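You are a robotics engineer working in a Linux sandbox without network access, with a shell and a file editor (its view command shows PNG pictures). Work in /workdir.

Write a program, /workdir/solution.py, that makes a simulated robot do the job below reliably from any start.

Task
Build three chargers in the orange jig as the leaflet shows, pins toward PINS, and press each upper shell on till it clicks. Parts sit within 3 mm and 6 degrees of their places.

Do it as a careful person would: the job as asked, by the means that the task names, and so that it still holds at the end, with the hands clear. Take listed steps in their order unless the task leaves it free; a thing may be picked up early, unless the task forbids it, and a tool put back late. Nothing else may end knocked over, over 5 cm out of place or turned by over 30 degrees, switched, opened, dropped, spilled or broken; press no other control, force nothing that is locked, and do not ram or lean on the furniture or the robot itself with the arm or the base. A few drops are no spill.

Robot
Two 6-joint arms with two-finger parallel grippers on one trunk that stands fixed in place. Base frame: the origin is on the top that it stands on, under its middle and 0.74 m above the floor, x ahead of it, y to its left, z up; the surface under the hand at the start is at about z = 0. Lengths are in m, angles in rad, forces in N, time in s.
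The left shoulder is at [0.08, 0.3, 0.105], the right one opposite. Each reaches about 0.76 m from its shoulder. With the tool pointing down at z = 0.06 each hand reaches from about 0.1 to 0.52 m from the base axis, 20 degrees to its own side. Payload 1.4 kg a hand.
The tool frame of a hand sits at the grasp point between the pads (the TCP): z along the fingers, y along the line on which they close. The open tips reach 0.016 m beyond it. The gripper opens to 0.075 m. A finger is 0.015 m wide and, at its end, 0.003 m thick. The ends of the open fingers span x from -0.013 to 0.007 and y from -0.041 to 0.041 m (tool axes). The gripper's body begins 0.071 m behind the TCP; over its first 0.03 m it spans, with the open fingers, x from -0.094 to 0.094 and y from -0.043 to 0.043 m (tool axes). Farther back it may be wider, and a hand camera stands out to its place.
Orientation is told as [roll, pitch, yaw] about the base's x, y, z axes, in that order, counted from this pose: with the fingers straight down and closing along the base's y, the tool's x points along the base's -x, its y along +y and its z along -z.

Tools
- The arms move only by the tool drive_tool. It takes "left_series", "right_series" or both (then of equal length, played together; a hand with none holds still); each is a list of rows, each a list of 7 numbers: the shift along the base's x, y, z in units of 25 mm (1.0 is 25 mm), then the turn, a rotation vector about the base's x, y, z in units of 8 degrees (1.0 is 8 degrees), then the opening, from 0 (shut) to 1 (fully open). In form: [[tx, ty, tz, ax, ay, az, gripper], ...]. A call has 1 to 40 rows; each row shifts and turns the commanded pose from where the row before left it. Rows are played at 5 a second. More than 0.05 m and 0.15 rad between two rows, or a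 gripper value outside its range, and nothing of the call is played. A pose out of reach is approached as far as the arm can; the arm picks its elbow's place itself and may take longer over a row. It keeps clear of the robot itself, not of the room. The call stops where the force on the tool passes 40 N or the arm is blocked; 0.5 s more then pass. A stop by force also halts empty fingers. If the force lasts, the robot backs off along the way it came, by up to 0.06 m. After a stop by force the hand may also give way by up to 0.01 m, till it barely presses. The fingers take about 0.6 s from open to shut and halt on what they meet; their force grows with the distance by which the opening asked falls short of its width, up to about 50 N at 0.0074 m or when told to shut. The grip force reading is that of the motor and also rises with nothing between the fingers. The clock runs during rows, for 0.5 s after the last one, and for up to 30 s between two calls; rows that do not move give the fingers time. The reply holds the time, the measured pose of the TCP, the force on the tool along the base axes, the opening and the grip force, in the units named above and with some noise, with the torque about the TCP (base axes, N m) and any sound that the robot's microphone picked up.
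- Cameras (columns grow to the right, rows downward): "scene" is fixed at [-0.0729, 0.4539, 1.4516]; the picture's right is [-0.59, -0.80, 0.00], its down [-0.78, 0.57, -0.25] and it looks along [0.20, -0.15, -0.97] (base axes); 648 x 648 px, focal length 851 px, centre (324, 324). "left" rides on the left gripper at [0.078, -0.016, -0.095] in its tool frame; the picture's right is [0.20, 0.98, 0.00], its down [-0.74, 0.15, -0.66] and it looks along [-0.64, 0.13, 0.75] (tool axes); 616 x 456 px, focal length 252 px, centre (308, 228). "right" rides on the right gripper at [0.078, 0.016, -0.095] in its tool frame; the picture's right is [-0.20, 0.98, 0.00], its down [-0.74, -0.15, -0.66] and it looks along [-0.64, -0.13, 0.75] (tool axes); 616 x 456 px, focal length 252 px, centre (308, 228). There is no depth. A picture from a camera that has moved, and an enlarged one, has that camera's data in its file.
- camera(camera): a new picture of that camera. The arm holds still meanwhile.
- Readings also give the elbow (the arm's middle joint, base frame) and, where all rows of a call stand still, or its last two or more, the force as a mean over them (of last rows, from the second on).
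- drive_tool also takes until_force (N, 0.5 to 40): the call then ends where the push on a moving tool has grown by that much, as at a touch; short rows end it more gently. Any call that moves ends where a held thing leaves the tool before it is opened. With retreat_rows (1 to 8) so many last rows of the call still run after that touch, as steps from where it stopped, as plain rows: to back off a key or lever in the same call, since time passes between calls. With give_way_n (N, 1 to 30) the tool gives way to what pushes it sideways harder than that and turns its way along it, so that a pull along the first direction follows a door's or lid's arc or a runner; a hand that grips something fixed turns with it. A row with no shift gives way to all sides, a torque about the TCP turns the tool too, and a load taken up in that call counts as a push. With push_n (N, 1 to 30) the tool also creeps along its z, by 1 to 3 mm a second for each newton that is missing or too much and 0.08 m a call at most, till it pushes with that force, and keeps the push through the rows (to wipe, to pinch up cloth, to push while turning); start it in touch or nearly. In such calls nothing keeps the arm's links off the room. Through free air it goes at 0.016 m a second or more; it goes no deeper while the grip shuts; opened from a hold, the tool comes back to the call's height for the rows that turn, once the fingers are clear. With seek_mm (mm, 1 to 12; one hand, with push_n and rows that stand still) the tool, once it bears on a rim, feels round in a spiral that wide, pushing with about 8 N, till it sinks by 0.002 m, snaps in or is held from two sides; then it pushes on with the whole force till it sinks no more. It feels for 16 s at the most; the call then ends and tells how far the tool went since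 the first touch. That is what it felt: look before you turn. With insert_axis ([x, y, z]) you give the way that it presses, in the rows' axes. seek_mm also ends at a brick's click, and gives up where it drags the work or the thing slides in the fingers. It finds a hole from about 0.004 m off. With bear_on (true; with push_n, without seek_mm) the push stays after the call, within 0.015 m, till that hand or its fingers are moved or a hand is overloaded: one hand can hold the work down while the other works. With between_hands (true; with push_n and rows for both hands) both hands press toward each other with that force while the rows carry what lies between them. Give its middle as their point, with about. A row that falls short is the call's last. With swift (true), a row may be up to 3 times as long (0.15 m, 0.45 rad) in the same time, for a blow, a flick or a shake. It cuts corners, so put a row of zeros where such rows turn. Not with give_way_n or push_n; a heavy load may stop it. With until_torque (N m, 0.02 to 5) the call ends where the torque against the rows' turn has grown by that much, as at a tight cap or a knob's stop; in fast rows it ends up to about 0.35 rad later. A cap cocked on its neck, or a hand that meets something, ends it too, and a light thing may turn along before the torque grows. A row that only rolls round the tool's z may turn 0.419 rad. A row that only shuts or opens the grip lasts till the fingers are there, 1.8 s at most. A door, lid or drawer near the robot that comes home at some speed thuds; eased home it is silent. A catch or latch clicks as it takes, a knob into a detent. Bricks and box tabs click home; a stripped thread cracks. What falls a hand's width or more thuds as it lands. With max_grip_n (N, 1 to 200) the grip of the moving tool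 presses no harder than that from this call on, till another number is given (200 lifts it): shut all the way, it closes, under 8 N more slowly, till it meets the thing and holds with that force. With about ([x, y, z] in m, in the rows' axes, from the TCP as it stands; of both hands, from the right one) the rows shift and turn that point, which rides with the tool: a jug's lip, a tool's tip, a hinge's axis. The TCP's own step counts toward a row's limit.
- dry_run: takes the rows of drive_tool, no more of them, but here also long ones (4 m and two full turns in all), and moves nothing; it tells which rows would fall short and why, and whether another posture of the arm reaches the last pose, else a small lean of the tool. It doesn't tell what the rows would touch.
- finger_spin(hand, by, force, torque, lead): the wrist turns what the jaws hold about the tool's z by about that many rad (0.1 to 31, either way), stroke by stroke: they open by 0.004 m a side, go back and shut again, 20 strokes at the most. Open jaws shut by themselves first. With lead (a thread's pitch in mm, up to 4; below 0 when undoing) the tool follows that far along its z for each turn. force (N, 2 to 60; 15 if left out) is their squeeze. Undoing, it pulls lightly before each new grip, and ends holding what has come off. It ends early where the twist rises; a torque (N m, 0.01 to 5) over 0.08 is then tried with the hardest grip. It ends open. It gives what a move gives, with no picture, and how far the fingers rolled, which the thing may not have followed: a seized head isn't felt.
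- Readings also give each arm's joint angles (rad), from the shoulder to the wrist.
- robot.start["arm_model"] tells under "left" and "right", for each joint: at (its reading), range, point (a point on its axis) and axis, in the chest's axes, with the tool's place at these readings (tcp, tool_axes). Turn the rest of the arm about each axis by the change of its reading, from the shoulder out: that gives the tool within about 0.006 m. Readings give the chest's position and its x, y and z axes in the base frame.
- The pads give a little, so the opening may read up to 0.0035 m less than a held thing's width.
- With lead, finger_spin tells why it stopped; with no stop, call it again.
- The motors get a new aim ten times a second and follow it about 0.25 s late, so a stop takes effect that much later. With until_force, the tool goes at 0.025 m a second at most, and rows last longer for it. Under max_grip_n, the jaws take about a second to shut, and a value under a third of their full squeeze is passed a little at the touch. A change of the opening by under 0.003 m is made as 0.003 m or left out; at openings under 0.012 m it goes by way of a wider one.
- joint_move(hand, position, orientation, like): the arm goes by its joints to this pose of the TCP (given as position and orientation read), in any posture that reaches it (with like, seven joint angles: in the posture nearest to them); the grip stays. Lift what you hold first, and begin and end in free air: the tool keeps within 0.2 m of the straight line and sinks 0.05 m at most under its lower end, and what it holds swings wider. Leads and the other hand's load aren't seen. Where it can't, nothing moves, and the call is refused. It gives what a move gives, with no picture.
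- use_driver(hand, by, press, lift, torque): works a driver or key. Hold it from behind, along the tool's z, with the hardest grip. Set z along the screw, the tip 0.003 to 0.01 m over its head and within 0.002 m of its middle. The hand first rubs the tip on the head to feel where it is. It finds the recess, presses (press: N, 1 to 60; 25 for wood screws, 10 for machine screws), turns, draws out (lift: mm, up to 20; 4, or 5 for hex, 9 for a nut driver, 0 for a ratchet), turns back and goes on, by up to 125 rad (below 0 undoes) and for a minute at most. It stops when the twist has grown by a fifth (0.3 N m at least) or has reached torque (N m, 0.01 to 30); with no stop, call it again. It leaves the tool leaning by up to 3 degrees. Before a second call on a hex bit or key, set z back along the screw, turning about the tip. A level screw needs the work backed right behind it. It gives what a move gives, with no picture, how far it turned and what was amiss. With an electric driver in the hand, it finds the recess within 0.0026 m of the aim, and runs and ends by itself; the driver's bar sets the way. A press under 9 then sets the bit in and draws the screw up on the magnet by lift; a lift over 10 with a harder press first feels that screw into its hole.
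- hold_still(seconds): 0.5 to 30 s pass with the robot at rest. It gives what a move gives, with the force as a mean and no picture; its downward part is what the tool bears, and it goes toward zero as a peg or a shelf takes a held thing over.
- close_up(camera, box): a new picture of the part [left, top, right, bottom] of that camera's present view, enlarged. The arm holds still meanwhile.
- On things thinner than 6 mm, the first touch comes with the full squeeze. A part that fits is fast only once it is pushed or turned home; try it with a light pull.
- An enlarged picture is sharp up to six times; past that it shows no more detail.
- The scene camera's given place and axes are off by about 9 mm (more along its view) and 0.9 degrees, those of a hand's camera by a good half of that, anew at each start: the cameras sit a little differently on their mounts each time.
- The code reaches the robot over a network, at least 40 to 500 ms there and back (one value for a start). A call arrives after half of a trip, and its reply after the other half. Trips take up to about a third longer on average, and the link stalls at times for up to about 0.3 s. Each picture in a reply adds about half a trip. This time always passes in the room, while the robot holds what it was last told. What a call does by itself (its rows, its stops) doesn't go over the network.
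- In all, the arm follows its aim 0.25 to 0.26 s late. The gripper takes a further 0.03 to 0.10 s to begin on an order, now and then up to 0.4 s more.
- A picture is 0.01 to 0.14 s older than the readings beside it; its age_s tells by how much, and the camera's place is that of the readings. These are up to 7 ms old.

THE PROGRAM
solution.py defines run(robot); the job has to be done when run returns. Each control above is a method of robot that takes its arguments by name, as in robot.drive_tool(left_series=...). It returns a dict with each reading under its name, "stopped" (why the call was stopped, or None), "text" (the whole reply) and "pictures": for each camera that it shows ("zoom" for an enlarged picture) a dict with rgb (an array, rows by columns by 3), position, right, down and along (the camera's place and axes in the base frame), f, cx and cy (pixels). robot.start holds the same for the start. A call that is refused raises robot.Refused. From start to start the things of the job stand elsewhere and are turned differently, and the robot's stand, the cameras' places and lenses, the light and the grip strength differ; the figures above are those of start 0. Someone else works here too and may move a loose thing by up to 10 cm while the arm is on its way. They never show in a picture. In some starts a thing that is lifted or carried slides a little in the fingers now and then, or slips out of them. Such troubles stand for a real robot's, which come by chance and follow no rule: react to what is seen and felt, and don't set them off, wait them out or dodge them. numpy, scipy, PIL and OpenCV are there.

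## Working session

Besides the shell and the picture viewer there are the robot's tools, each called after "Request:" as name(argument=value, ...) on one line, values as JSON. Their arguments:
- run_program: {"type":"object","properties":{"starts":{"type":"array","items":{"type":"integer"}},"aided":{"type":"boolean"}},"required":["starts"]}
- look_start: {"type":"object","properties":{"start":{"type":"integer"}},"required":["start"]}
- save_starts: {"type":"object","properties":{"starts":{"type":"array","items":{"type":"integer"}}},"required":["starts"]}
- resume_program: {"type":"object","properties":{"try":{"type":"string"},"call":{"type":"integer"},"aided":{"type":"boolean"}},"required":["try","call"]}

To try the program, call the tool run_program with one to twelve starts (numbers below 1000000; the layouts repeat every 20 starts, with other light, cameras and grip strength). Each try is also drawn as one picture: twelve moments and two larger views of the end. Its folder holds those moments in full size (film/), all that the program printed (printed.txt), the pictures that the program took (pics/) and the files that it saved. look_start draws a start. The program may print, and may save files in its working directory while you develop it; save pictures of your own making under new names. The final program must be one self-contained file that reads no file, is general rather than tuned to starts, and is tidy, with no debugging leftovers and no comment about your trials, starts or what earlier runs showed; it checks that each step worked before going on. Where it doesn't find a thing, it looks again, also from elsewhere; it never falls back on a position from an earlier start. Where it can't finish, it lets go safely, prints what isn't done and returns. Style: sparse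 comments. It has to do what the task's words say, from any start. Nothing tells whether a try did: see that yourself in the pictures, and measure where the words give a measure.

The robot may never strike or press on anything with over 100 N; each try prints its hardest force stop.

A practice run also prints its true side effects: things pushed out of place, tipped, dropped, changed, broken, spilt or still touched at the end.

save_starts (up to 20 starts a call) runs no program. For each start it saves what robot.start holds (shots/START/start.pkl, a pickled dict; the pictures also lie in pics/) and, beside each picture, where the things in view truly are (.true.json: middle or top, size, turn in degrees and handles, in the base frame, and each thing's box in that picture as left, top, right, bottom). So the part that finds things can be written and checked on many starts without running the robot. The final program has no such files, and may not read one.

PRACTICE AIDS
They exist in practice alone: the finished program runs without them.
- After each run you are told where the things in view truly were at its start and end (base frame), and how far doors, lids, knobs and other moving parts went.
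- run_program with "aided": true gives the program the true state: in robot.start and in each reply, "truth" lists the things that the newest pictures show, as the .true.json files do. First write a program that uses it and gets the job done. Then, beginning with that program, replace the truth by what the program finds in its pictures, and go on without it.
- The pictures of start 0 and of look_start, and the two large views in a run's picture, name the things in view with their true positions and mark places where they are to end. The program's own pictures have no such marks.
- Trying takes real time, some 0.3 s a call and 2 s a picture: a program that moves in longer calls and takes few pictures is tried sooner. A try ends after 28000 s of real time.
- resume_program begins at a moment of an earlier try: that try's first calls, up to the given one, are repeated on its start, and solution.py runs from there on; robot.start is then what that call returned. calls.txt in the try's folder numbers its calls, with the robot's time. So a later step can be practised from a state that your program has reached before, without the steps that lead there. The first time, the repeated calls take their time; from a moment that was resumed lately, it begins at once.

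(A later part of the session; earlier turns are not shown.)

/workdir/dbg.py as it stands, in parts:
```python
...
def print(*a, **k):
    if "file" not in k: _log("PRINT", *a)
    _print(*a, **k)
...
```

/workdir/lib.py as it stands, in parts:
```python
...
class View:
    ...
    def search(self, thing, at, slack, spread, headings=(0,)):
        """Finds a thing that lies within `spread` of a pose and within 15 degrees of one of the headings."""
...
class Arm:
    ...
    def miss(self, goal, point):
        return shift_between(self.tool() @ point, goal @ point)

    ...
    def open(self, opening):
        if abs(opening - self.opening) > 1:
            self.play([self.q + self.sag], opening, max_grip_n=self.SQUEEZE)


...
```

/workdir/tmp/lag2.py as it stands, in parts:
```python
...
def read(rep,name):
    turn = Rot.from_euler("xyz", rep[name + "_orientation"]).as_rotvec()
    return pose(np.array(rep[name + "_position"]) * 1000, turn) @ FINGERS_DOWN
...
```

Request:
run_program(starts=[108,109,110,111,112,113,114,115,116,117,118,119])

```text
start 108: the program ran to its end; ended at 1215 s after 787 calls; force stops 0; side effects: none; picture: runs/034_start108/film.png
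truly, at the start (base frame, m): lower shell middle [0.222, 0.354, 0.009], turned -98.0 degrees; charger board middle [0.338, 0.338, 0.013], turned -98.0 degrees; pin block middle [0.29, -0.038, 0.014], turned -87.0 degrees; port block middle [0.408, 0.329, 0.014], turned -98.0 degrees; heat shield middle [0.355, -0.034, 0.013], turned -87.0 degrees; lower shell middle [0.232, 0.43, 0.009], turned -98.0 degrees; charger board middle [0.349, 0.414, 0.013], turned -98.0 degrees; pin block middle [0.294, -0.114, 0.014], turned -87.0 degrees; port block middle [0.419, 0.404, 0.014], turned -98.0 degrees; heat shield middle [0.36, -0.11, 0.013], turned -87.0 degrees; lower shell middle [0.242, 0.505, 0.009], turned -98.0 degrees; charger board middle [0.359, 0.489, 0.013], turned -98.0 degrees; pin block middle [0.299, -0.19, 0.014], turned -87.0 degrees; port block middle [0.429, 0.48, 0.014], turned -98.0 degrees; heat shield middle [0.364, -0.186, 0.013], turned -87.0 degrees; upper shell middle [0.186, -0.044, 0.013], turned -87.0 degrees
truly, at the end (base frame, m): lower shell middle [0.305, 0.072, 0.017], turned -90.0 degrees; pin block middle [0.361, 0.227, 0.024], turned -90.0 degrees; heat shield middle [0.298, 0.227, 0.026], turned -90.0 degrees; lower shell middle [0.305, 0.15, 0.017], turned -90.0 degrees; charger board middle [0.304, 0.149, 0.023], turned -90.0 degrees; pin block middle [0.361, 0.149, 0.024], turned -90.0 degrees; port block middle [0.257, 0.149, 0.024], turned -90.0 degrees; lower shell middle [0.305, 0.228, 0.017], turned -90.0 degrees; charger board middle [0.305, 0.228, 0.023], turned -90.0 degrees; pin block middle [0.36, 0.072, 0.024], turned -90.0 degrees; port block middle [0.256, 0.227, 0.024], turned -90.0 degrees; upper shell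 middle [0.305, 0.228, 0.031], turned -90.0 degrees; upper shell middle [0.305, 0.15, 0.031], turned -90.0 degrees; upper shell middle [0.305, 0.072, 0.031], turned -90.0 degrees; black kitting tray middle [0.306, 0.42, 0.005], turned -98.0 degrees; load stick middle [0.314, 0.692, 0.033], turned 90.0 degrees
charger 1: done
charger 2: done
charger 3: done
real 1628 s, cpu 53 s

start 109: the program ran to its end; ended at 1310 s after 754 calls; force stops 0; side effects: none; picture: runs/034_start109/film.png
truly, at the start (base frame, m): lower shell middle [0.247, 0.296, 0.009], turned -102.0 degrees; charger board middle [0.362, 0.271, 0.013], turned -102.0 degrees; pin block middle [0.327, -0.168, 0.014], turned -73.0 degrees; port block middle [0.432, 0.257, 0.014], turned -102.0 degrees; heat shield middle [0.39, -0.149, 0.013], turned -73.0 degrees; lower shell middle [0.263, 0.37, 0.009], turned -102.0 degrees; charger board middle [0.378, 0.346, 0.013], turned -102.0 degrees; pin block middle [0.35, -0.241, 0.014], turned -73.0 degrees; port block middle [0.447, 0.331, 0.014], turned -102.0 degrees; heat shield middle [0.412, -0.221, 0.013], turned -73.0 degrees; lower shell middle [0.278, 0.444, 0.009], turned -102.0 degrees; charger board middle [0.394, 0.42, 0.013], turned -102.0 degrees; pin block middle [0.372, -0.313, 0.014], turned -73.0 degrees; port block middle [0.463, 0.406, 0.014], turned -102.0 degrees; heat shield middle [0.435, -0.294, 0.013], turned -73.0 degrees; upper shell middle [0.228, -0.199, 0.013], turned -73.0 degrees
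truly, at the end (base frame, m): lower shell middle [0.305, -0.028, 0.017], turned -90.0 degrees; pin block middle [0.361, 0.128, 0.024], turned -90.0 degrees; port block middle [0.257, -0.028, 0.024], turned -90.0 degrees; heat shield middle [0.298, 0.127, 0.026], turned -90.0 degrees; lower shell middle [0.305, 0.05, 0.017], turned -90.0 degrees; pin block middle [0.361, 0.051, 0.024], turned -90.0 degrees; port block middle [0.257, 0.05, 0.024], turned -90.0 degrees; lower shell middle [0.305, 0.128, 0.017], turned -90.0 degrees; charger board middle [0.305, 0.128, 0.023], turned -90.0 degrees; port block middle [0.257, 0.128, 0.024], turned -91.0 degrees; upper shell middle [0.305, 0.128, 0.031], turned -90.0 degrees; upper shell middle [0.305, 0.05, 0.031], turned -90.0 degrees; upper shell middle [0.305, -0.028, 0.031], turned -90.0 degrees; black kitting tray middle [0.336, 0.355, 0.005], turned -102.0 degrees; grey kitting tray middle [0.322, -0.249, 0.005], turned -73.0 degrees
charger 1: done
charger 2: done
charger 3: done
real 1704 s, cpu 51 s

start 110: the program ran to its end; ended at 1311 s after 896 calls; force stops 0; side effects: none; picture: runs/034_start110/film.png
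truly, at the start (base frame, m): lower shell middle [0.225, 0.288, 0.009], turned -95.0 degrees; charger board middle [0.343, 0.278, 0.013], turned -95.0 degrees; pin block middle [0.395, -0.196, 0.014], turned -107.0 degrees; port block middle [0.413, 0.272, 0.014], turned -95.0 degrees; heat shield middle [0.458, -0.215, 0.013], turned -107.0 degrees; lower shell middle [0.232, 0.363, 0.009], turned -95.0 degrees; charger board middle [0.349, 0.354, 0.013], turned -95.0 degrees; pin block middle [0.374, -0.269, 0.014], turned -107.0 degrees; port block middle [0.42, 0.348, 0.014], turned -95.0 degrees; heat shield middle [0.436, -0.287, 0.013], turned -107.0 degrees; lower shell middle [0.238, 0.439, 0.009], turned -95.0 degrees; charger board middle [0.356, 0.429, 0.013], turned -95.0 degrees; pin block middle [0.352, -0.342, 0.014], turned -107.0 degrees; port block middle [0.426, 0.424, 0.014], turned -95.0 degrees; heat shield middle [0.415, -0.36, 0.013], turned -107.0 degrees; upper shell middle [0.295, -0.166, 0.013], turned -107.0 degrees
truly, at the end (base frame, m): lower shell middle [0.305, 0.05, 0.017], turned -90.0 degrees; pin block middle [0.361, 0.128, 0.024], turned -90.0 degrees; heat shield middle [0.298, 0.128, 0.026], turned -90.0 degrees; lower shell middle [0.305, -0.028, 0.017], turned -90.0 degrees; pin block middle [0.361, 0.051, 0.024], turned -90.0 degrees; port block middle [0.258, 0.05, 0.024], turned -90.0 degrees; lower shell middle [0.305, 0.128, 0.017], turned -90.0 degrees; charger board middle [0.305, 0.129, 0.023], turned -90.0 degrees; port block middle [0.257, 0.128, 0.024], turned -90.0 degrees; upper shell middle [0.305, 0.128, 0.031], turned -90.0 degrees; upper shell middle [0.305, 0.05, 0.031], turned -90.0 degrees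; upper shell middle [0.305, -0.028, 0.031], turned -90.0 degrees; black kitting tray middle [0.306, 0.357, 0.005], turned -95.0 degrees; load stick middle [0.263, 0.592, 0.033], turned 90.0 degrees; load stick middle [0.314, 0.592, 0.033], turned 90.0 degrees; load stick middle [0.263, 0.649, 0.033], turned 90.0 degrees
charger 1: done
charger 2: done
charger 3: done
real 1757 s, cpu 55 s

start 111: the program ran to its end; ended at 1418 s after 783 calls; force stops 0; side effects: none; picture: runs/034_start111/film.png
truly, at the start (base frame, m): lower shell middle [0.174, 0.481, 0.009], turned -101.0 degrees; charger board middle [0.29, 0.459, 0.013], turned -101.0 degrees; pin block middle [0.327, -0.007, 0.014], turned -100.0 degrees; port block middle [0.359, 0.446, 0.014], turned -101.0 degrees; heat shield middle [0.392, -0.019, 0.013], turned -100.0 degrees; lower shell middle [0.188, 0.555, 0.009], turned -101.0 degrees; charger board middle [0.304, 0.534, 0.013], turned -101.0 degrees; pin block middle [0.313, -0.082, 0.014], turned -100.0 degrees; port block middle [0.373, 0.521, 0.014], turned -101.0 degrees; heat shield middle [0.378, -0.094, 0.013], turned -100.0 degrees; lower shell middle [0.202, 0.63, 0.009], turned -101.0 degrees; charger board middle [0.318, 0.608, 0.013], turned -101.0 degrees; pin block middle [0.3, -0.156, 0.014], turned -100.0 degrees; port block middle [0.387, 0.595, 0.014], turned -101.0 degrees; heat shield middle [0.364, -0.168, 0.013], turned -100.0 degrees; upper shell middle [0.224, 0.012, 0.013], turned -100.0 degrees
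truly, at the end (base frame, m): lower shell middle [0.305, 0.172, 0.017], turned -90.0 degrees; charger board middle [0.305, 0.172, 0.023], turned -90.0 degrees; pin block middle [0.362, 0.328, 0.024], turned -90.0 degrees; port block middle [0.257, 0.172, 0.024], turned -90.0 degrees; lower shell middle [0.305, 0.25, 0.017], turned -90.0 degrees; charger board middle [0.305, 0.25, 0.023], turned -90.0 degrees; pin block middle [0.361, 0.25, 0.024], turned -90.0 degrees; port block middle [0.257, 0.25, 0.024], turned -90.0 degrees; heat shield middle [0.297, 0.172, 0.026], turned -90.0 degrees; lower shell middle [0.305, 0.328, 0.017], turned -90.0 degrees; pin block middle [0.361, 0.171, 0.024], turned -90.0 degrees; heat shield middle [0.296, 0.25, 0.026], turned -90.0 degrees; upper shell middle [0.305, 0.328, 0.031], turned -90.0 degrees; upper shell middle [0.305, 0.25, 0.031], turned -90.0 degrees; upper shell middle [0.305, 0.172, 0.031], turned -90.0 degrees; black kitting tray middle [0.262, 0.542, 0.005], turned -101.0 degrees
the pin block isn't where it was; trying again
charger 1: done
charger 2: done
charger 3: done
real 1789 s, cpu 59 s

start 112: the program ran to its end; ended at 1397 s after 914 calls; force stops 0; side effects: none; picture: runs/034_start112/film.png
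truly, at the start (base frame, m): lower shell middle [0.301, 0.122, 0.009], turned -70.0 degrees; charger board middle [0.411, 0.163, 0.013], turned -70.0 degrees; pin block middle [0.324, -0.313, 0.014], turned -89.0 degrees; port block middle [0.478, 0.188, 0.014], turned -70.0 degrees; heat shield middle [0.389, -0.311, 0.013], turned -89.0 degrees; lower shell middle [0.274, 0.193, 0.009], turned -70.0 degrees; charger board middle [0.385, 0.234, 0.013], turned -70.0 degrees; pin block middle [0.326, -0.389, 0.014], turned -89.0 degrees; port block middle [0.451, 0.259, 0.014], turned -70.0 degrees; heat shield middle [0.391, -0.387, 0.013], turned -89.0 degrees; lower shell middle [0.248, 0.265, 0.009], turned -70.0 degrees; charger board middle [0.359, 0.306, 0.013], turned -70.0 degrees; pin block middle [0.327, -0.465, 0.014], turned -89.0 degrees; port block middle [0.425, 0.33, 0.014], turned -70.0 degrees; heat shield middle [0.393, -0.463, 0.013], turned -89.0 degrees; upper shell middle [0.22, -0.315, 0.013], turned -89.0 degrees
truly, at the end (base frame, m): lower shell middle [0.305, -0.1, 0.017], turned -90.0 degrees; pin block middle [0.361, -0.023, 0.024], turned -90.0 degrees; heat shield middle [0.298, -0.022, 0.026], turned -90.0 degrees; lower shell middle [0.305, -0.178, 0.017], turned -90.0 degrees; pin block middle [0.361, -0.1, 0.024], turned -90.0 degrees; port block middle [0.256, -0.1, 0.024], turned -90.0 degrees; lower shell middle [0.305, -0.022, 0.017], turned -90.0 degrees; charger board middle [0.305, -0.023, 0.023], turned -90.0 degrees; port block middle [0.257, -0.022, 0.024], turned -90.0 degrees; upper shell middle [0.305, -0.022, 0.031], turned -90.0 degrees; upper shell middle [0.305, -0.1, 0.031], turned -90.0 degrees; upper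 shell middle [0.305, -0.178, 0.031], turned -90.0 degrees; load stick middle [0.263, 0.442, 0.033], turned 90.0 degrees; load stick middle [0.263, 0.499, 0.033], turned 90.0 degrees; grey kitting tray middle [0.296, -0.389, 0.005], turned -89.0 degrees; load stick middle [0.314, 0.442, 0.033], turned 90.0 degrees
the port block isn't where it was; trying again
charger 1: done
charger 2: done
charger 3: done
real 1753 s, cpu 59 s

start 113: the program ran to its end; ended at 1304 s after 792 calls; force stops 0; side effects: none; picture: runs/034_start113/film.png
truly, at the start (base frame, m): lower shell middle [0.246, 0.229, 0.009], turned -82.0 degrees; charger board middle [0.363, 0.246, 0.013], turned -82.0 degrees; pin block middle [0.318, -0.15, 0.014], turned -77.0 degrees; port block middle [0.433, 0.256, 0.014], turned -82.0 degrees; heat shield middle [0.382, -0.136, 0.013], turned -77.0 degrees; lower shell middle [0.235, 0.304, 0.009], turned -82.0 degrees; charger board middle [0.352, 0.321, 0.013], turned -82.0 degrees; pin block middle [0.335, -0.224, 0.014], turned -77.0 degrees; port block middle [0.421, 0.332, 0.014], turned -82.0 degrees; heat shield middle [0.399, -0.21, 0.013], turned -77.0 degrees; lower shell middle [0.224, 0.379, 0.009], turned -82.0 degrees; charger board middle [0.34, 0.396, 0.013], turned -82.0 degrees; pin block middle [0.352, -0.299, 0.014], turned -77.0 degrees; port block middle [0.41, 0.407, 0.014], turned -82.0 degrees; heat shield middle [0.416, -0.284, 0.013], turned -77.0 degrees; upper shell middle [0.216, -0.174, 0.013], turned -77.0 degrees
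truly, at the end (base frame, m): lower shell middle [0.305, -0.028, 0.017], turned -90.0 degrees; pin block middle [0.36, 0.128, 0.024], turned -90.0 degrees; port block middle [0.257, -0.028, 0.024], turned -90.0 degrees; heat shield middle [0.298, 0.127, 0.026], turned -90.0 degrees; lower shell middle [0.305, 0.05, 0.017], turned -90.0 degrees; pin block middle [0.361, 0.051, 0.024], turned -90.0 degrees; port block middle [0.257, 0.05, 0.024], turned -90.0 degrees; lower shell middle [0.305, 0.128, 0.017], turned -90.0 degrees; charger board middle [0.305, 0.128, 0.023], turned -90.0 degrees; pin block middle [0.361, -0.029, 0.024], turned -90.0 degrees; port block middle [0.257, 0.127, 0.024], turned -90.0 degrees; upper shell middle [0.305, 0.128, 0.031], turned -90.0 degrees; upper shell middle [0.305, 0.05, 0.031], turned -90.0 degrees; upper shell middle [0.305, -0.028, 0.031], turned -90.0 degrees; black kitting tray middle [0.309, 0.315, 0.005], turned -82.0 degrees; grey kitting tray middle [0.306, -0.231, 0.005], turned -77.0 degrees
charger 1: done
charger 2: done
charger 3: done
real 1665 s, cpu 53 s

start 114: the program ran to its end; ended at 1248 s after 790 calls; force stops 0; side effects: none; picture: runs/034_start114/film.png
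truly, at the start (base frame, m): lower shell middle [0.212, 0.401, 0.009], turned -99.0 degrees; charger board middle [0.329, 0.383, 0.013], turned -99.0 degrees; pin block middle [0.366, -0.099, 0.014], turned -88.0 degrees; port block middle [0.399, 0.372, 0.014], turned -99.0 degrees; heat shield middle [0.432, -0.097, 0.013], turned -88.0 degrees; lower shell middle [0.224, 0.476, 0.009], turned -99.0 degrees; charger board middle [0.341, 0.458, 0.013], turned -99.0 degrees; pin block middle [0.369, -0.175, 0.014], turned -88.0 degrees; port block middle [0.41, 0.447, 0.014], turned -99.0 degrees; heat shield middle [0.435, -0.173, 0.013], turned -88.0 degrees; lower shell middle [0.236, 0.551, 0.009], turned -99.0 degrees; charger board middle [0.352, 0.533, 0.013], turned -99.0 degrees; pin block middle [0.372, -0.251, 0.014], turned -88.0 degrees; port block middle [0.422, 0.522, 0.014], turned -99.0 degrees; heat shield middle [0.438, -0.248, 0.013], turned -88.0 degrees; upper shell middle [0.262, -0.103, 0.013], turned -88.0 degrees
truly, at the end (base frame, m): lower shell middle [0.305, 0.072, 0.017], turned -90.0 degrees; pin block middle [0.361, 0.149, 0.024], turned -90.0 degrees; port block middle [0.257, 0.073, 0.024], turned -90.0 degrees; heat shield middle [0.296, 0.149, 0.026], turned -90.0 degrees; lower shell middle [0.305, 0.15, 0.017], turned -90.0 degrees; charger board middle [0.305, 0.149, 0.023], turned -90.0 degrees; port block middle [0.257, 0.15, 0.024], turned -90.0 degrees; lower shell middle [0.305, 0.228, 0.017], turned -90.0 degrees; pin block middle [0.361, 0.072, 0.024], turned -90.0 degrees; port block middle [0.257, 0.228, 0.024], turned -90.0 degrees; upper shell middle [0.305, 0.228, 0.031], turned -90.0 degrees; upper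 shell middle [0.305, 0.15, 0.031], turned -90.0 degrees; upper shell middle [0.305, 0.072, 0.032], turned -90.0 degrees; black kitting tray middle [0.298, 0.465, 0.005], turned -99.0 degrees; load stick middle [0.314, 0.692, 0.033], turned 90.0 degrees; grey kitting tray middle [0.34, -0.176, 0.005], turned -88.0 degrees
the pin block isn't where it was; trying again
charger 1: done
charger 2: done
charger 3: done
real 1570 s, cpu 56 s

start 115: the program ran to its end; ended at 1143 s after 638 calls; force stops 0; side effects: none; picture: runs/034_start115/film.png
truly, at the start (base frame, m): lower shell middle [0.211, 0.452, 0.009], turned -83.0 degrees; charger board middle [0.329, 0.466, 0.013], turned -83.0 degrees; pin block middle [0.292, 0.027, 0.014], turned -107.0 degrees; port block middle [0.399, 0.475, 0.014], turned -83.0 degrees; heat shield middle [0.354, 0.007, 0.013], turned -107.0 degrees; lower shell middle [0.202, 0.527, 0.009], turned -83.0 degrees; charger board middle [0.319, 0.541, 0.013], turned -83.0 degrees; pin block middle [0.269, -0.046, 0.014], turned -107.0 degrees; port block middle [0.389, 0.55, 0.014], turned -83.0 degrees; heat shield middle [0.332, -0.066, 0.013], turned -107.0 degrees; lower shell middle [0.193, 0.603, 0.009], turned -83.0 degrees; charger board middle [0.31, 0.617, 0.013], turned -83.0 degrees; pin block middle [0.246, -0.118, 0.014], turned -107.0 degrees; port block middle [0.38, 0.625, 0.014], turned -83.0 degrees; heat shield middle [0.309, -0.138, 0.013], turned -107.0 degrees; upper shell middle [0.192, 0.058, 0.013], turned -107.0 degrees
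truly, at the end (base frame, m): lower shell middle [0.305, 0.172, 0.017], turned -90.0 degrees; charger board middle [0.306, 0.172, 0.023], turned -90.0 degrees; pin block middle [0.361, 0.328, 0.024], turned -90.0 degrees; port block middle [0.257, 0.172, 0.024], turned -90.0 degrees; lower shell middle [0.305, 0.25, 0.017], turned -90.0 degrees; charger board middle [0.304, 0.25, 0.023], turned -90.0 degrees; pin block middle [0.361, 0.25, 0.024], turned -90.0 degrees; port block middle [0.257, 0.25, 0.024], turned -90.0 degrees; heat shield middle [0.297, 0.25, 0.026], turned -90.0 degrees; lower shell middle [0.305, 0.328, 0.017], turned -90.0 degrees; pin block middle [0.361, 0.172, 0.024], turned -91.0 degrees; heat shield middle [0.297, 0.172, 0.026], turned -89.0 degrees; upper shell middle [0.305, 0.328, 0.031], turned -90.0 degrees; upper shell middle [0.305, 0.25, 0.031], turned -90.0 degrees; upper shell middle [0.305, 0.172, 0.031], turned -90.0 degrees; black kitting tray middle [0.277, 0.536, 0.005], turned -83.0 degrees
charger 1: done
charger 2: done
charger 3: done
real 1435 s, cpu 53 s

start 116: the program ran to its end; ended at 1233 s after 687 calls; force stops 0; side effects: none; picture: runs/034_start116/film.png
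truly, at the start (base frame, m): lower shell middle [0.248, 0.436, 0.009], turned -61.0 degrees; charger board middle [0.352, 0.493, 0.013], turned -61.0 degrees; pin block middle [0.349, 0.061, 0.014], turned -86.0 degrees; port block middle [0.414, 0.526, 0.014], turned -61.0 degrees; heat shield middle [0.414, 0.066, 0.013], turned -86.0 degrees; lower shell middle [0.212, 0.503, 0.009], turned -61.0 degrees; charger board middle [0.315, 0.559, 0.013], turned -61.0 degrees; pin block middle [0.355, -0.014, 0.014], turned -86.0 degrees; port block middle [0.377, 0.593, 0.014], turned -61.0 degrees; heat shield middle [0.42, -0.009, 0.013], turned -86.0 degrees; lower shell middle [0.175, 0.569, 0.009], turned -61.0 degrees; charger board middle [0.279, 0.626, 0.013], turned -61.0 degrees; pin block middle [0.361, -0.09, 0.014], turned -86.0 degrees; port block middle [0.341, 0.66, 0.014], turned -61.0 degrees; heat shield middle [0.426, -0.085, 0.013], turned -86.0 degrees; upper shell middle [0.245, 0.053, 0.013], turned -86.0 degrees
truly, at the end (base frame, m): lower shell middle [0.305, 0.172, 0.017], turned -90.0 degrees; charger board middle [0.304, 0.172, 0.023], turned -90.0 degrees; pin block middle [0.361, 0.328, 0.024], turned -90.0 degrees; port block middle [0.256, 0.172, 0.024], turned -90.0 degrees; heat shield middle [0.296, 0.328, 0.026], turned -90.0 degrees; lower shell middle [0.305, 0.25, 0.017], turned -90.0 degrees; charger board middle [0.305, 0.249, 0.023], turned -90.0 degrees; pin block middle [0.361, 0.25, 0.024], turned -90.0 degrees; port block middle [0.257, 0.249, 0.024], turned -90.0 degrees; heat shield middle [0.297, 0.249, 0.026], turned -89.0 degrees; lower shell middle [0.305, 0.328, 0.017], turned -90.0 degrees; charger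 board middle [0.304, 0.329, 0.023], turned -90.0 degrees; pin block middle [0.361, 0.172, 0.024], turned -90.0 degrees; port block middle [0.256, 0.328, 0.024], turned -90.0 degrees; heat shield middle [0.296, 0.171, 0.026], turned -90.0 degrees; upper shell middle [0.305, 0.328, 0.031], turned -90.0 degrees
charger 1: done
charger 2: done
charger 3: done
real 1562 s, cpu 56 s

start 117: the program ran to its end; ended at 1302 s after 870 calls; force stops 0; side effects: none; picture: runs/034_start117/film.png
truly, at the start (base frame, m): lower shell middle [0.211, 0.366, 0.009], turned -105.0 degrees; charger board middle [0.325, 0.335, 0.013], turned -105.0 degrees; pin block middle [0.387, -0.115, 0.014], turned -86.0 degrees; port block middle [0.393, 0.316, 0.014], turned -105.0 degrees; heat shield middle [0.452, -0.111, 0.013], turned -86.0 degrees; lower shell middle [0.231, 0.439, 0.009], turned -105.0 degrees; charger board middle [0.345, 0.408, 0.013], turned -105.0 degrees; pin block middle [0.392, -0.191, 0.014], turned -86.0 degrees; port block middle [0.413, 0.39, 0.014], turned -105.0 degrees; heat shield middle [0.457, -0.186, 0.013], turned -86.0 degrees; lower shell middle [0.251, 0.512, 0.009], turned -105.0 degrees; charger board middle [0.365, 0.481, 0.013], turned -105.0 degrees; pin block middle [0.397, -0.266, 0.014], turned -86.0 degrees; port block middle [0.433, 0.463, 0.014], turned -105.0 degrees; heat shield middle [0.462, -0.262, 0.013], turned -86.0 degrees; upper shell middle [0.283, -0.121, 0.013], turned -86.0 degrees
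truly, at the end (base frame, m): lower shell middle [0.305, 0.022, 0.017], turned -90.0 degrees; pin block middle [0.361, 0.1, 0.024], turned -90.0 degrees; lower shell middle [0.305, 0.1, 0.017], turned -90.0 degrees; pin block middle [0.361, 0.178, 0.024], turned -90.0 degrees; port block middle [0.257, 0.1, 0.024], turned -90.0 degrees; lower shell middle [0.305, 0.178, 0.017], turned -90.0 degrees; port block middle [0.257, 0.179, 0.024], turned -90.0 degrees; upper shell middle [0.305, 0.178, 0.031], turned -90.0 degrees; upper shell middle [0.305, 0.1, 0.031], turned -90.0 degrees; upper shell middle [0.305, 0.022, 0.031], turned -90.0 degrees; black kitting tray middle [0.303, 0.419, 0.005], turned -105.0 degrees; load stick middle [0.263, 0.642, 0.033], turned 90.0 degrees; load stick middle [0.314, 0.642, 0.033], turned 90.0 degrees; load stick middle [0.263, 0.699, 0.033], turned 90.0 degrees; load stick middle [0.365, 0.642, 0.033], turned 90.0 degrees; load stick middle [0.314, 0.699, 0.033], turned 90.0 degrees
the heat shield won't go into its seat; trying again
charger 1: done
charger 2: done
charger 3: done
real 1693 s, cpu 55 s

start 118: the program ran to its end; ended at 1269 s after 798 calls; force stops 0; side effects: none; picture: runs/034_start118/film.png
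truly, at the start (base frame, m): lower shell middle [0.282, 0.222, 0.009], turned -77.0 degrees; charger board middle [0.397, 0.248, 0.013], turned -77.0 degrees; pin block middle [0.362, -0.234, 0.014], turned -102.0 degrees; port block middle [0.466, 0.263, 0.014], turned -77.0 degrees; heat shield middle [0.426, -0.248, 0.013], turned -102.0 degrees; lower shell middle [0.266, 0.297, 0.009], turned -77.0 degrees; charger board middle [0.381, 0.322, 0.013], turned -77.0 degrees; pin block middle [0.346, -0.309, 0.014], turned -102.0 degrees; port block middle [0.45, 0.337, 0.014], turned -77.0 degrees; heat shield middle [0.41, -0.323, 0.013], turned -102.0 degrees; lower shell middle [0.249, 0.371, 0.009], turned -77.0 degrees; charger board middle [0.364, 0.396, 0.013], turned -77.0 degrees; pin block middle [0.33, -0.383, 0.014], turned -102.0 degrees; port block middle [0.433, 0.412, 0.014], turned -77.0 degrees; heat shield middle [0.393, -0.397, 0.013], turned -102.0 degrees; upper shell middle [0.26, -0.212, 0.013], turned -102.0 degrees
truly, at the end (base frame, m): lower shell middle [0.305, -0.078, 0.017], turned -90.0 degrees; charger board middle [0.305, -0.077, 0.023], turned -90.0 degrees; port block middle [0.257, -0.078, 0.024], turned -90.0 degrees; lower shell middle [0.305, 0.0, 0.017], turned -90.0 degrees; charger board middle [0.305, 0.0, 0.023], turned -90.0 degrees; pin block middle [0.361, 0.001, 0.024], turned -90.0 degrees; port block middle [0.257, 0.001, 0.024], turned -90.0 degrees; lower shell middle [0.305, 0.078, 0.017], turned -90.0 degrees; charger board middle [0.305, 0.078, 0.023], turned -90.0 degrees; pin block middle [0.361, -0.078, 0.024], turned -90.0 degrees; port block middle [0.257, 0.078, 0.024], turned -90.0 degrees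; upper shell middle [0.305, 0.078, 0.031], turned -90.0 degrees; upper shell middle [0.305, 0.0, 0.031], turned -90.0 degrees; upper shell middle [0.305, -0.078, 0.031], turned -90.0 degrees; load stick middle [0.263, 0.542, 0.033], turned 90.0 degrees; load stick middle [0.314, 0.542, 0.033], turned 90.0 degrees
charger 1: done
charger 2: done
charger 3: done
real 1689 s, cpu 50 s

start 119: the program ran to its end; ended at 1026 s after 695 calls; force stops 0; side effects: none; picture: runs/034_start119/film.png
truly, at the start (base frame, m): lower shell middle [0.234, 0.225, 0.009], turned -102.0 degrees; charger board middle [0.349, 0.201, 0.013], turned -102.0 degrees; pin block middle [0.344, -0.271, 0.014], turned -76.0 degrees; port block middle [0.418, 0.187, 0.014], turned -102.0 degrees; heat shield middle [0.407, -0.254, 0.013], turned -76.0 degrees; lower shell middle [0.249, 0.3, 0.009], turned -102.0 degrees; charger board middle [0.365, 0.276, 0.013], turned -102.0 degrees; pin block middle [0.363, -0.344, 0.014], turned -76.0 degrees; port block middle [0.434, 0.261, 0.014], turned -102.0 degrees; heat shield middle [0.426, -0.328, 0.013], turned -76.0 degrees; lower shell middle [0.265, 0.374, 0.009], turned -102.0 degrees; charger board middle [0.38, 0.35, 0.013], turned -102.0 degrees; pin block middle [0.382, -0.418, 0.014], turned -76.0 degrees; port block middle [0.449, 0.335, 0.014], turned -102.0 degrees; heat shield middle [0.445, -0.402, 0.013], turned -76.0 degrees; upper shell middle [0.243, -0.297, 0.013], turned -76.0 degrees
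truly, at the end (base frame, m): lower shell middle [0.305, -0.128, 0.017], turned -90.0 degrees; pin block middle [0.361, -0.049, 0.024], turned -90.0 degrees; port block middle [0.257, -0.128, 0.024], turned -90.0 degrees; lower shell middle [0.305, -0.05, 0.017], turned -90.0 degrees; port block middle [0.257, -0.05, 0.024], turned -90.0 degrees; lower shell middle [0.305, 0.028, 0.017], turned -90.0 degrees; charger board middle [0.306, 0.028, 0.023], turned -90.0 degrees; pin block middle [0.361, 0.027, 0.024], turned -90.0 degrees; port block middle [0.257, 0.028, 0.024], turned -90.0 degrees; upper shell middle [0.305, 0.028, 0.031], turned -90.0 degrees; upper shell middle [0.305, -0.05, 0.031], turned -90.0 degrees; upper shell middle [0.305, -0.128, 0.031], turned -90.0 degrees; load stick middle [0.263, 0.492, 0.033], turned 90.0 degrees; load stick middle [0.314, 0.492, 0.033], turned 90.0 degrees; load stick middle [0.365, 0.492, 0.033], turned 90.0 degrees; load holder middle [0.34, 0.52, 0.007], turned -90.0 degrees
no way was found to bring the pin block within reach; trying again
charger 1: done
charger 2: done
charger 3: done
real 1360 s, cpu 66 s
```

```bash
cd /workdir; for d in runs/034_start*; do echo -n "$d hood $(grep -c ' HOOD' $d/log.txt) peek $(grep -c ' PEEK' $d/log.txt) shifted $(grep -c 'SHIFTED True' $d/log.txt) hunt $(grep -c ' HUNT' $d/log.txt) pick $(grep -c ' PICK' $d/log.txt) | "; grep SHIFTED $d/log.txt | awk '{printf "%s ", $4=="True"?$5:"."}'; echo; done; ls runs/034_start108; python tmp/ghost.py 034
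```

```text
runs/034_start108 hood 3 peek 1 shifted 0 hunt 0 pick 19 | . . . . 
runs/034_start109 hood 3 peek 1 shifted 0 hunt 0 pick 21 | . . . . 
runs/034_start110 hood 3 peek 3 shifted 0 hunt 0 pick 21 | . . . . . . 
runs/034_start111 hood 3 peek 0 shifted 0 hunt 0 pick 22 | . . . 
runs/034_start112 hood 3 peek 1 shifted 0 hunt 0 pick 26 | . . . . 
runs/034_start113 hood 3 peek 0 shifted 1 hunt 0 pick 22 | -1.9 . . . 
runs/034_start114 hood 3 peek 0 shifted 0 hunt 0 pick 24 | . . . 
runs/034_start115 hood 3 peek 1 shifted 0 hunt 0 pick 19 | . . . . 
runs/034_start116 hood 3 peek 1 shifted 0 hunt 0 pick 20 | . . . . 
runs/034_start117 hood 3 peek 0 shifted 0 hunt 0 pick 23 | . . . 
runs/034_start118 hood 3 peek 3 shifted 0 hunt 0 pick 18 | . . . . . . 
runs/034_start119 hood 3 peek 0 shifted 0 hunt 1 pick 20 | . . . 
calls.txt
film
film.png
log.txt
pics
printed.txt
rec.pkl
solution.py
runs/034_start111 pin block [150.43  83.54   0.  ] 309 0.69 158 0.26
runs/034_start112 port block [426.18 321.95   4.  ] 26 1.0 54 0.26
runs/034_start119 pin block [564.3   58.38   4.  ] 147 0.73 35 0.19
```

```bash
cd /workdir && for s in 117; do f=runs/034_start$s/log.txt; n=$(grep -n "PRINT the" $f | head -1 | cut -d: -f1); sed -n "$((n-210)),$((n+3))p" $f | grep -E "SEATED|bay |INSERT|PICK|PRINT" | cut -c1-170; done; f=runs/034_start119/log.txt;  n=$(grep -n "PRINT no" $f | head -1 | cut -d: -f1); sed -n "$((n-30)),$((n+40))p" $f | grep -E "SPOT|STOP|STOCK|PICK|PRINT|HUNT" | cut -c1-250
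```

```text
 445    936 INSERT right 2
 447    946   bay 2 heat shield off 0.0 -3.3 14.2 -16 4 6 grip 1.2 -0.1 -0.1 2 30 6
 449    949   bay 2 heat shield off 0.4 -0.4 16.0 -4 -0 0 grip 1.2 -0.1 -0.1 2 30 6
 454    958   bay 2 heat shield off -1.5 0.5 7.5 1 5 -18 grip 1.2 -0.1 -0.1 2 30 6
 461    969   bay 2 heat shield off -0.2 0.4 9.0 10 -6 6 grip 1.2 -0.1 -0.1 2 30 6
 465    976   bay 2 heat shield off -0.1 0.5 7.5 9 -5 8 grip 1.2 -0.1 -0.1 2 30 6
 465    976   SEATED False 1.4 0.4 4.8 -0 -0 -2
 469    982   bay 2 heat shield off -1.3 0.3 9.0 4 -15 11 grip 1.6 -0.0 -1.0 -8 47 1
 476    993   bay 2 heat shield off -0.7 -0.2 9.0 -0 -20 4 grip 1.6 -0.0 -1.0 -8 47 1
 481   1001   bay 2 heat shield off -0.8 1.3 6.7 7 -10 1 grip 1.6 -0.0 -1.0 -8 47 1
 481   1001   SEATED False 0.2 0.4 4.8 -0 -2 2
 484   1005   bay 2 heat shield off -1.4 0.5 7.5 -3 -13 -4 grip 1.9 0.0 -1.4 -15 51 1
 488   1011   bay 2 heat shield off -2.9 1.4 6.6 3 -2 7 grip 1.9 0.0 -1.4 -15 51 1
 488   1011   SEATED False -1.6 0.7 4.8 -0 -1 7
 492   1018   bay 2 heat shield off -2.4 1.2 8.8 6 -5 6 grip 2.0 0.0 -1.6 -20 54 1
 495   1023   bay 2 heat shield off 0.3 -1.0 7.7 -7 -20 1 grip 2.0 0.0 -1.6 -20 54 1
 499   1029   bay 2 heat shield off -0.8 -0.3 7.2 -5 -16 -5 grip 2.0 0.0 -1.6 -20 54 1
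 504   1037   bay 2 heat shield off -1.3 2.1 6.5 12 -8 9 grip 2.0 0.0 -1.6 -20 54 1
 504   1037   SEATED False -0.2 2.2 4.8 2 -2 -1
 508   1043   bay 2 heat shield off -2.6 -0.2 8.4 -8 -5 -12 grip 2.0 -0.2 -1.7 -30 53 -8
 510   1046   bay 2 heat shield off -2.0 -0.0 8.3 -5 -8 -3 grip 2.0 -0.2 -1.7 -30 53 -8
 515   1054   bay 2 heat shield off -1.1 1.7 6.5 2 -8 8 grip 2.0 -0.2 -1.7 -30 53 -8
 515   1054   SEATED False -0.2 1.5 4.9 1 -2 1
 520   1063   bay 2 heat shield off -0.5 -0.1 7.8 3 -11 -10 grip 3.1 -0.0 -3.3 -30 47 -15
 525   1069   bay 2 heat shield off -0.2 0.4 4.9 5 -9 4 grip 3.1 -0.0 -3.3 -30 47 -15
 525   1069   SEATED False -0.4 0.3 4.9 5 -1 4
 528   1073   bay 2 heat shield off -1.6 1.2 9.1 11 -19 4 grip 1.8 -0.2 -1.5 -30 57 -14
 535   1084   bay 2 heat shield off -1.2 0.2 7.9 7 -23 -4 grip 1.8 -0.2 -1.5 -30 57 -14
 539   1090   bay 2 heat shield off -2.6 0.1 6.9 11 -7 -4 grip 1.8 -0.2 -1.5 -30 57 -14
 539   1090   SEATED False -1.0 -0.3 4.9 10 -2 -5
 544   1097   bay 2 heat shield off -1.0 -0.7 6.7 7 -4 -20 grip 3.5 0.1 -3.6 -30 53 -15
 548   1103   bay 2 heat shield off -1.6 -0.6 6.4 7 -10 -4 grip 2.2 0.2 -2.0 -30 58 -13
 548   1103   SEATED False -0.6 -0.7 4.9 7 -3 -7
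 548   1103 PRINT the heat shield won't go into its seat; trying again
 328    652 STOCK pin block
 328    652 STOPOVER pin block[564.3   58.38   4.  ] 
 328    652 PRINT no way was found to bring the pin block within reach; trying again
 329    653 STOCK pin block
 334    669 SPOT [('por', 408, 219, 4), ('por', 423, 292, 4), ('por', 439, 365, 4), ('upp', 267, -343, 4), ('upp', 248, -269, 4), ('upp', 286, -417, 4), ('hea', 413, -228, 4)]
 334    669 HUNT pin block[564.3   58.38   4.  ]
```

View /workdir/runs/034_start117/film.png

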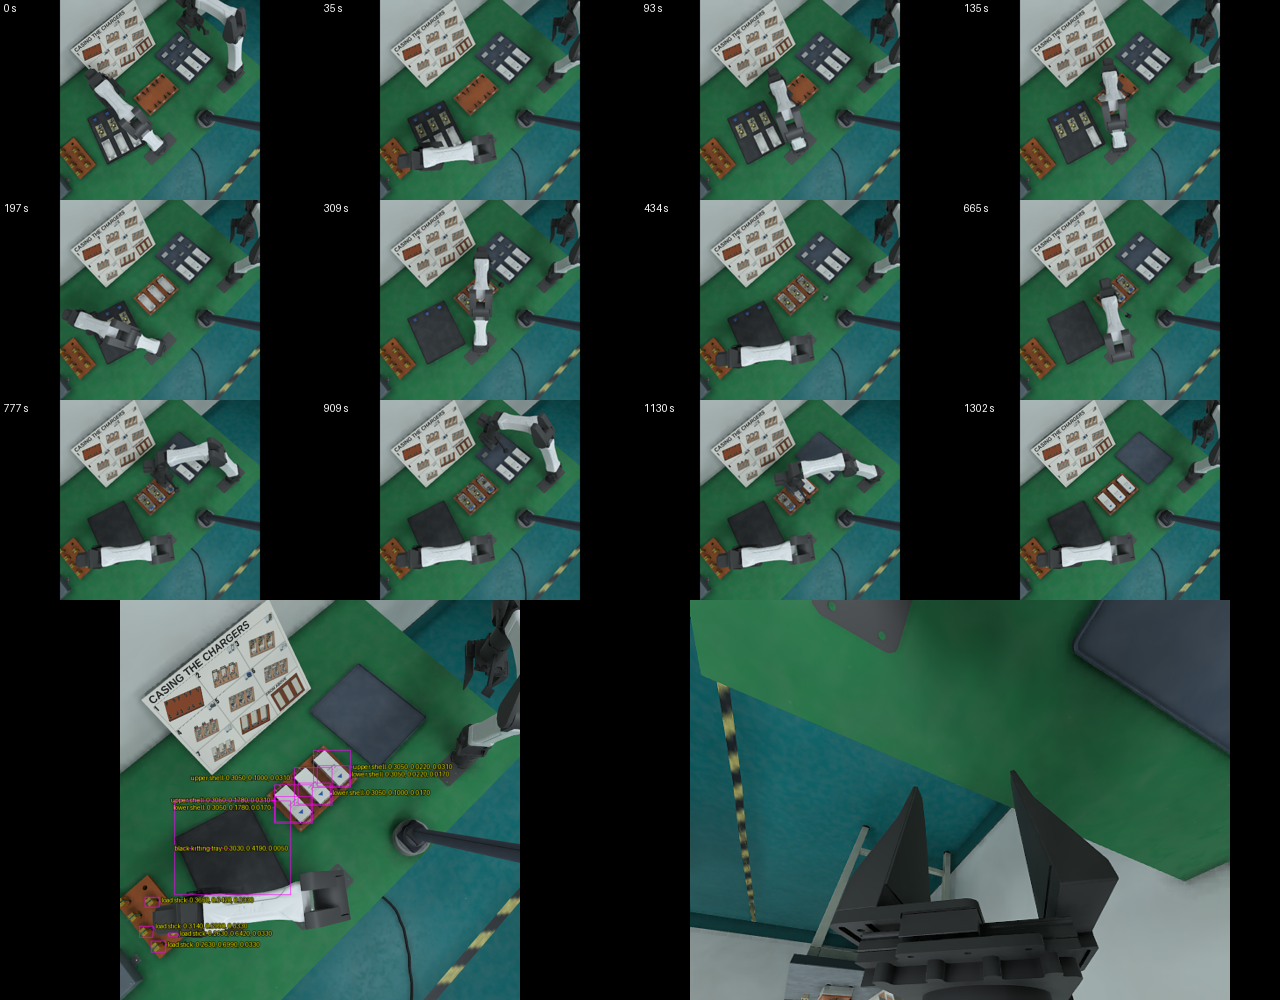

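View /workdir/tmp/ov.png

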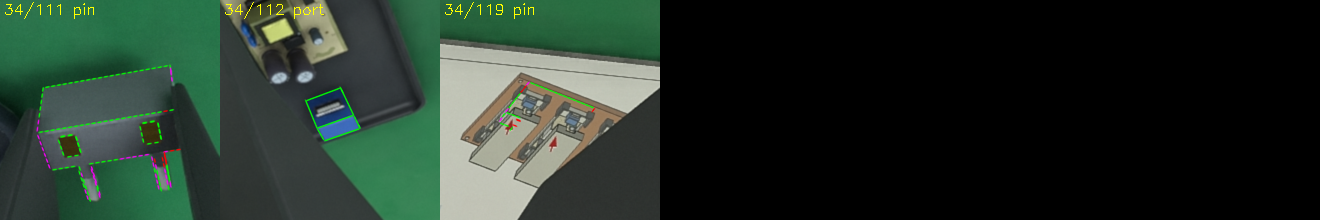

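```bash
cd /workdir && cat > tmp/peeks.py <<'E'
import re,glob,sys
for f in sorted(sum([glob.glob(f'runs/{n}_start*/log.txt') for n in sys.argv[1:]],[])):
    L=open(f).read().split('\n')
    for i,l in enumerate(L):
        if ' PEEK' in l:
            prev=[x for x in L[max(0,i-40):i] if 'OFF' in x or '  bay ' in x][-9:]
            print(f[5:-8], l.split('PEEK')[1])
            for x in prev: print('     ', re.sub(r' miss.*| grip.*','',x[12:]))
E
python tmp/peeks.py 034
```

```text
034_start108  right 2 
         r move0 110011 OFF -1.0 -3.0 14.1 76 -59 -7
         r move0 010111 OFF 0.2 -0.6 13.0 88 -60 -3
         r move0 010111 OFF 0.6 0.1 13.2 97 -58 1
         r move0 010001 OFF 0.5 -0.3 12.8 93 -56 -6
         r move0 001111 OFF -1.1 0.4 12.4 100 -47 2
         r move0 010110 OFF -0.9 0.4 12.0 100 -47 3
         r move0 011110 OFF -0.0 0.8 11.0 64 -20 4
         r move0 111111 OFF -0.2 2.1 10.4 12 4 1
        bay 2 upper shell off 1.4 1.5 10.9 14 2 -4
034_start109  right 2 
         r move0 010101 OFF -1.5 -0.3 13.0 87 -63 1
         r move0 110111 OFF -0.2 -0.5 9.6 94 -51 -3
         r move0 010100 OFF 1.1 0.8 10.7 99 -60 -2
         r move0 100011 OFF 1.1 0.4 10.7 108 -49 3
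         r move0 100011 OFF 1.2 0.6 10.5 103 -54 -1
         r move0 010001 OFF 0.7 0.4 9.2 102 -45 -6
         r move0 111111 OFF 0.7 0.5 9.5 50 -23 -0
         r move0 010001 OFF 0.7 0.6 9.4 49 -18 -7
        bay 2 upper shell off 1.7 0.2 10.2 51 -20 -10
034_start110  right 2 
         r move0 010110 OFF -1.2 -1.7 12.1 87 -46 0
         r move0 000110 OFF 1.1 0.3 13.9 96 -53 1
         r move0 010001 OFF 0.9 0.7 13.5 94 -52 -10
         r move0 010001 OFF 0.8 0.8 13.2 94 -52 -10
         r move0 010101 OFF 1.5 1.6 11.9 96 -54 -2
         r move0 010001 OFF 0.9 1.6 9.3 91 -46 -1
         r move0 110011 OFF 0.5 1.1 7.4 93 -33 -1
         r move0 111111 OFF 0.9 1.3 9.1 6 -4 -2
        bay 2 upper shell off 1.6 1.4 9.4 8 -6 -5
034_start110  right 2 
         r move0 010100 OFF -0.7 -0.7 13.8 89 -61 -0
         r move0 010100 OFF 0.8 1.1 10.4 91 -61 1
         r move0 100011 OFF 1.2 0.1 11.5 107 -47 -3
         r move0 100000 OFF -0.7 0.5 11.5 104 -43 2
         r move0 100111 OFF 0.6 0.9 10.6 93 -61 3
         r move0 010001 OFF 0.6 -0.0 9.6 89 -54 -6
         r move0 111110 OFF -0.0 1.0 9.6 49 -21 3
         r move0 111111 OFF -0.2 1.2 10.0 6 3 4
        bay 2 upper shell off 1.2 1.0 10.4 8 1 -2
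034_start110  right 2 
        bay 2 upper shell off -2.4 -1.9 16.4 95 -51 -1
         r move0 010110 OFF -3.0 -2.1 10.2 85 -39 -0
         r move0 010101 OFF -0.3 0.3 11.7 97 -51 6
         r move0 000011 OFF 0.3 -0.2 11.8 91 -56 -1
         r move0 010001 OFF 0.8 0.0 11.1 92 -58 -5
         r move0 010010 OFF 0.0 0.8 11.2 95 -54 -5
         r move0 111110 OFF 0.4 -0.3 10.0 51 -26 2
         r move0 111111 OFF 0.3 -0.2 10.3 7 -3 1
        bay 2 upper shell off 1.5 -0.7 10.6 8 -4 -4
034_start112  right 1 
         r move0 110011 OFF -2.3 -2.5 12.4 67 -52 -6
         r move0 110111 OFF 0.0 -0.6 10.0 84 -48 -1
         r move0 010110 OFF 1.8 1.0 11.4 91 -55 -2
         r move0 000011 OFF 1.1 0.8 11.2 94 -52 3
         r move0 100011 OFF 1.4 0.2 10.8 79 -59 -2
         r move0 010010 OFF -0.1 0.7 9.9 85 -48 -5
         r move0 111110 OFF 0.3 1.4 9.8 53 -19 4
         r move0 110001 OFF 0.5 1.4 9.4 55 -11 -6
        bay 1 upper shell off 1.3 1.1 10.1 55 -14 -7
034_start115  left 2 
         l move0 110111 OFF -3.6 2.3 11.0 -75 -35 -2
         l move0 010110 OFF 0.4 -0.1 11.4 -87 -51 -1
         l move0 000001 OFF 0.5 0.2 11.6 -85 -51 6
         l move0 100000 OFF 0.3 -0.4 11.7 -87 -51 5
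         l move0 010100 OFF 1.3 -0.5 10.0 -85 -47 4
         l move0 110001 OFF 1.0 -0.9 10.0 -84 -46 1
         l move0 010000 OFF 1.2 -0.7 9.9 -84 -45 2
         l move0 111111 OFF 0.8 -1.7 10.2 -8 -3 4
        bay 2 upper shell off 1.3 -1.3 10.2 -10 -3 8
034_start116  left 2 
         l move0 100001 OFF -1.8 2.4 16.4 -97 -63 -4
        bay 2 upper shell off -1.9 1.9 16.4 -97 -62 -5
         l move0 010100 OFF -2.0 2.2 12.3 -92 -53 -5
         l move0 100101 OFF 0.7 -0.8 11.6 -98 -65 1
         l move0 010000 OFF 0.5 -0.5 10.3 -97 -62 4
         l move0 010000 OFF 0.5 -0.3 10.2 -97 -60 6
         l move0 111111 OFF 0.7 -3.0 10.0 -49 -27 -1
         l move0 110001 OFF 0.3 -1.8 8.1 -51 -17 2
        bay 2 upper shell off 0.1 -2.3 8.4 -51 -18 -0
034_start118  right 0 
         r move0 001110 OFF -1.9 -1.4 12.5 101 -56 -1
         r move0 000110 OFF 1.0 0.9 12.6 110 -67 -2
         r move0 000001 OFF 0.9 0.8 12.5 110 -67 0
         r move0 000001 OFF 0.9 0.8 12.6 110 -67 -2
         r move0 010000 OFF 1.2 0.7 11.5 110 -65 -2
         r move0 010010 OFF 0.8 1.0 9.7 110 -56 -5
         r move0 011101 OFF 1.3 1.5 8.7 68 -21 2
         r move0 111111 OFF 2.2 1.1 8.8 4 -6 -4
        bay 0 upper shell off 5.4 0.5 9.0 5 -10 -10
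034_start118  right 2 
         r move0 010001 OFF -2.7 -2.4 11.5 77 -40 -4
         r move0 000111 OFF 1.3 1.2 11.1 94 -55 3
         r move0 000001 OFF 1.3 0.3 11.2 95 -55 3
         r move0 000010 OFF 1.3 0.8 11.3 98 -56 2
         r move0 100011 OFF 0.5 0.4 10.8 83 -59 4
         r move0 010101 OFF 1.1 0.4 10.4 83 -59 -1
         r move0 111111 OFF -0.1 0.8 10.4 48 -24 2
         r move0 111111 OFF -0.1 0.8 10.7 5 8 -1
        bay 2 upper shell off 0.9 0.5 11.1 6 6 -4
034_start118  right 2 
         r move0 100001 OFF -2.0 -1.8 16.4 88 -57 -3
        bay 2 upper shell off -2.2 -1.4 16.4 88 -58 0
         r move0 010011 OFF -3.4 -3.0 11.4 71 -46 -3
         r move0 100111 OFF 0.9 0.7 11.8 105 -52 2
         r move0 100011 OFF 0.1 0.5 11.1 79 -65 1
         r move0 110111 OFF 0.1 0.3 9.9 93 -53 4
         r move0 111111 OFF -0.4 1.1 10.5 52 -25 -2
         r move0 111111 OFF -0.6 0.9 10.4 12 5 1
        bay 2 upper shell off 0.9 0.3 11.0 13 1 -6
```

```bash
cd /workdir && python - <<'E'
import re,glob,numpy as np
from collections import defaultdict
R=defaultdict(list)
for f in sorted(glob.glob('runs/033_start*/log.txt')):
    for l in open(f):
        m=re.search(r' GO (\w) (\w) (\d) (.*) \| (.*)',l)
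        if m:
            a=np.array(m.group(4).split(),float); b=np.array(m.group(5).split(),float)
            ok=a[2]<9.3 and a[2]+abs(a[3])*0.023+abs(a[4])*0.055<10.3 and abs(a[0])<3.8 and abs(a[1])<3.6
            R[m.group(1)].append((ok,b[2]<8.3,m.group(2)+m.group(3)))
for k,v in R.items(): 
    print(k,sum(x[0] for x in v),sum(x[1] for x in v),len(v), {a:(sum(x[0] for x in v if x[2]==a),sum(x[2]==a for x in v)) for a in sorted({x[2] for x in v})})
for run in ('027','028','029','032','034'):
    S=defaultdict(lambda:[0,0])
    for f in glob.glob(f'runs/{run}_start*/log.txt'):
        for l in open(f):
            m=re.search(r' (HOOD|PEEK) (\w)\w+ (\d)',l)
            if m: S[m.group(2)+m.group(3)][m.group(1)=='PEEK']+=1
    print(run,dict(sorted(S.items())))
E
```

```text
C 49 51 60 {'l0': (np.int64(17), 18), 'l1': (np.int64(11), 12), 'l2': (np.int64(5), 8), 'r0': (np.int64(1), 2), 'r1': (np.int64(6), 8), 'r2': (np.int64(9), 12)}
A 46 50 60 {'l0': (np.int64(13), 18), 'l1': (np.int64(11), 12), 'l2': (np.int64(7), 8), 'r0': (np.int64(1), 2), 'r1': (np.int64(6), 8), 'r2': (np.int64(8), 12)}
B 52 55 60 {'l0': (np.int64(16), 18), 'l1': (np.int64(11), 12), 'l2': (np.int64(7), 8), 'r0': (np.int64(2), 2), 'r1': (np.int64(6), 8), 'r2': (np.int64(10), 12)}
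027 {'l0': [12, 0], 'l1': [6, 0], 'l2': [7, 0], 'r1': [6, 0], 'r2': [6, 0]}
028 {'l0': [8, 0], 'l1': [8, 0], 'l2': [5, 0], 'r0': [2, 0], 'r1': [3, 0], 'r2': [7, 0]}
029 {'l0': [10, 0], 'l1': [5, 0], 'l2': [3, 0], 'r0': [2, 0], 'r1': [8, 0], 'r2': [10, 0]}
032 {'l0': [9, 0], 'l1': [7, 0], 'l2': [6, 0], 'r0': [4, 8], 'r1': [5, 2], 'r2': [6, 3]}
034 {'l0': [10, 0], 'l1': [5, 0], 'l2': [3, 2], 'r0': [2, 1], 'r1': [7, 1], 'r2': [9, 7]}
```

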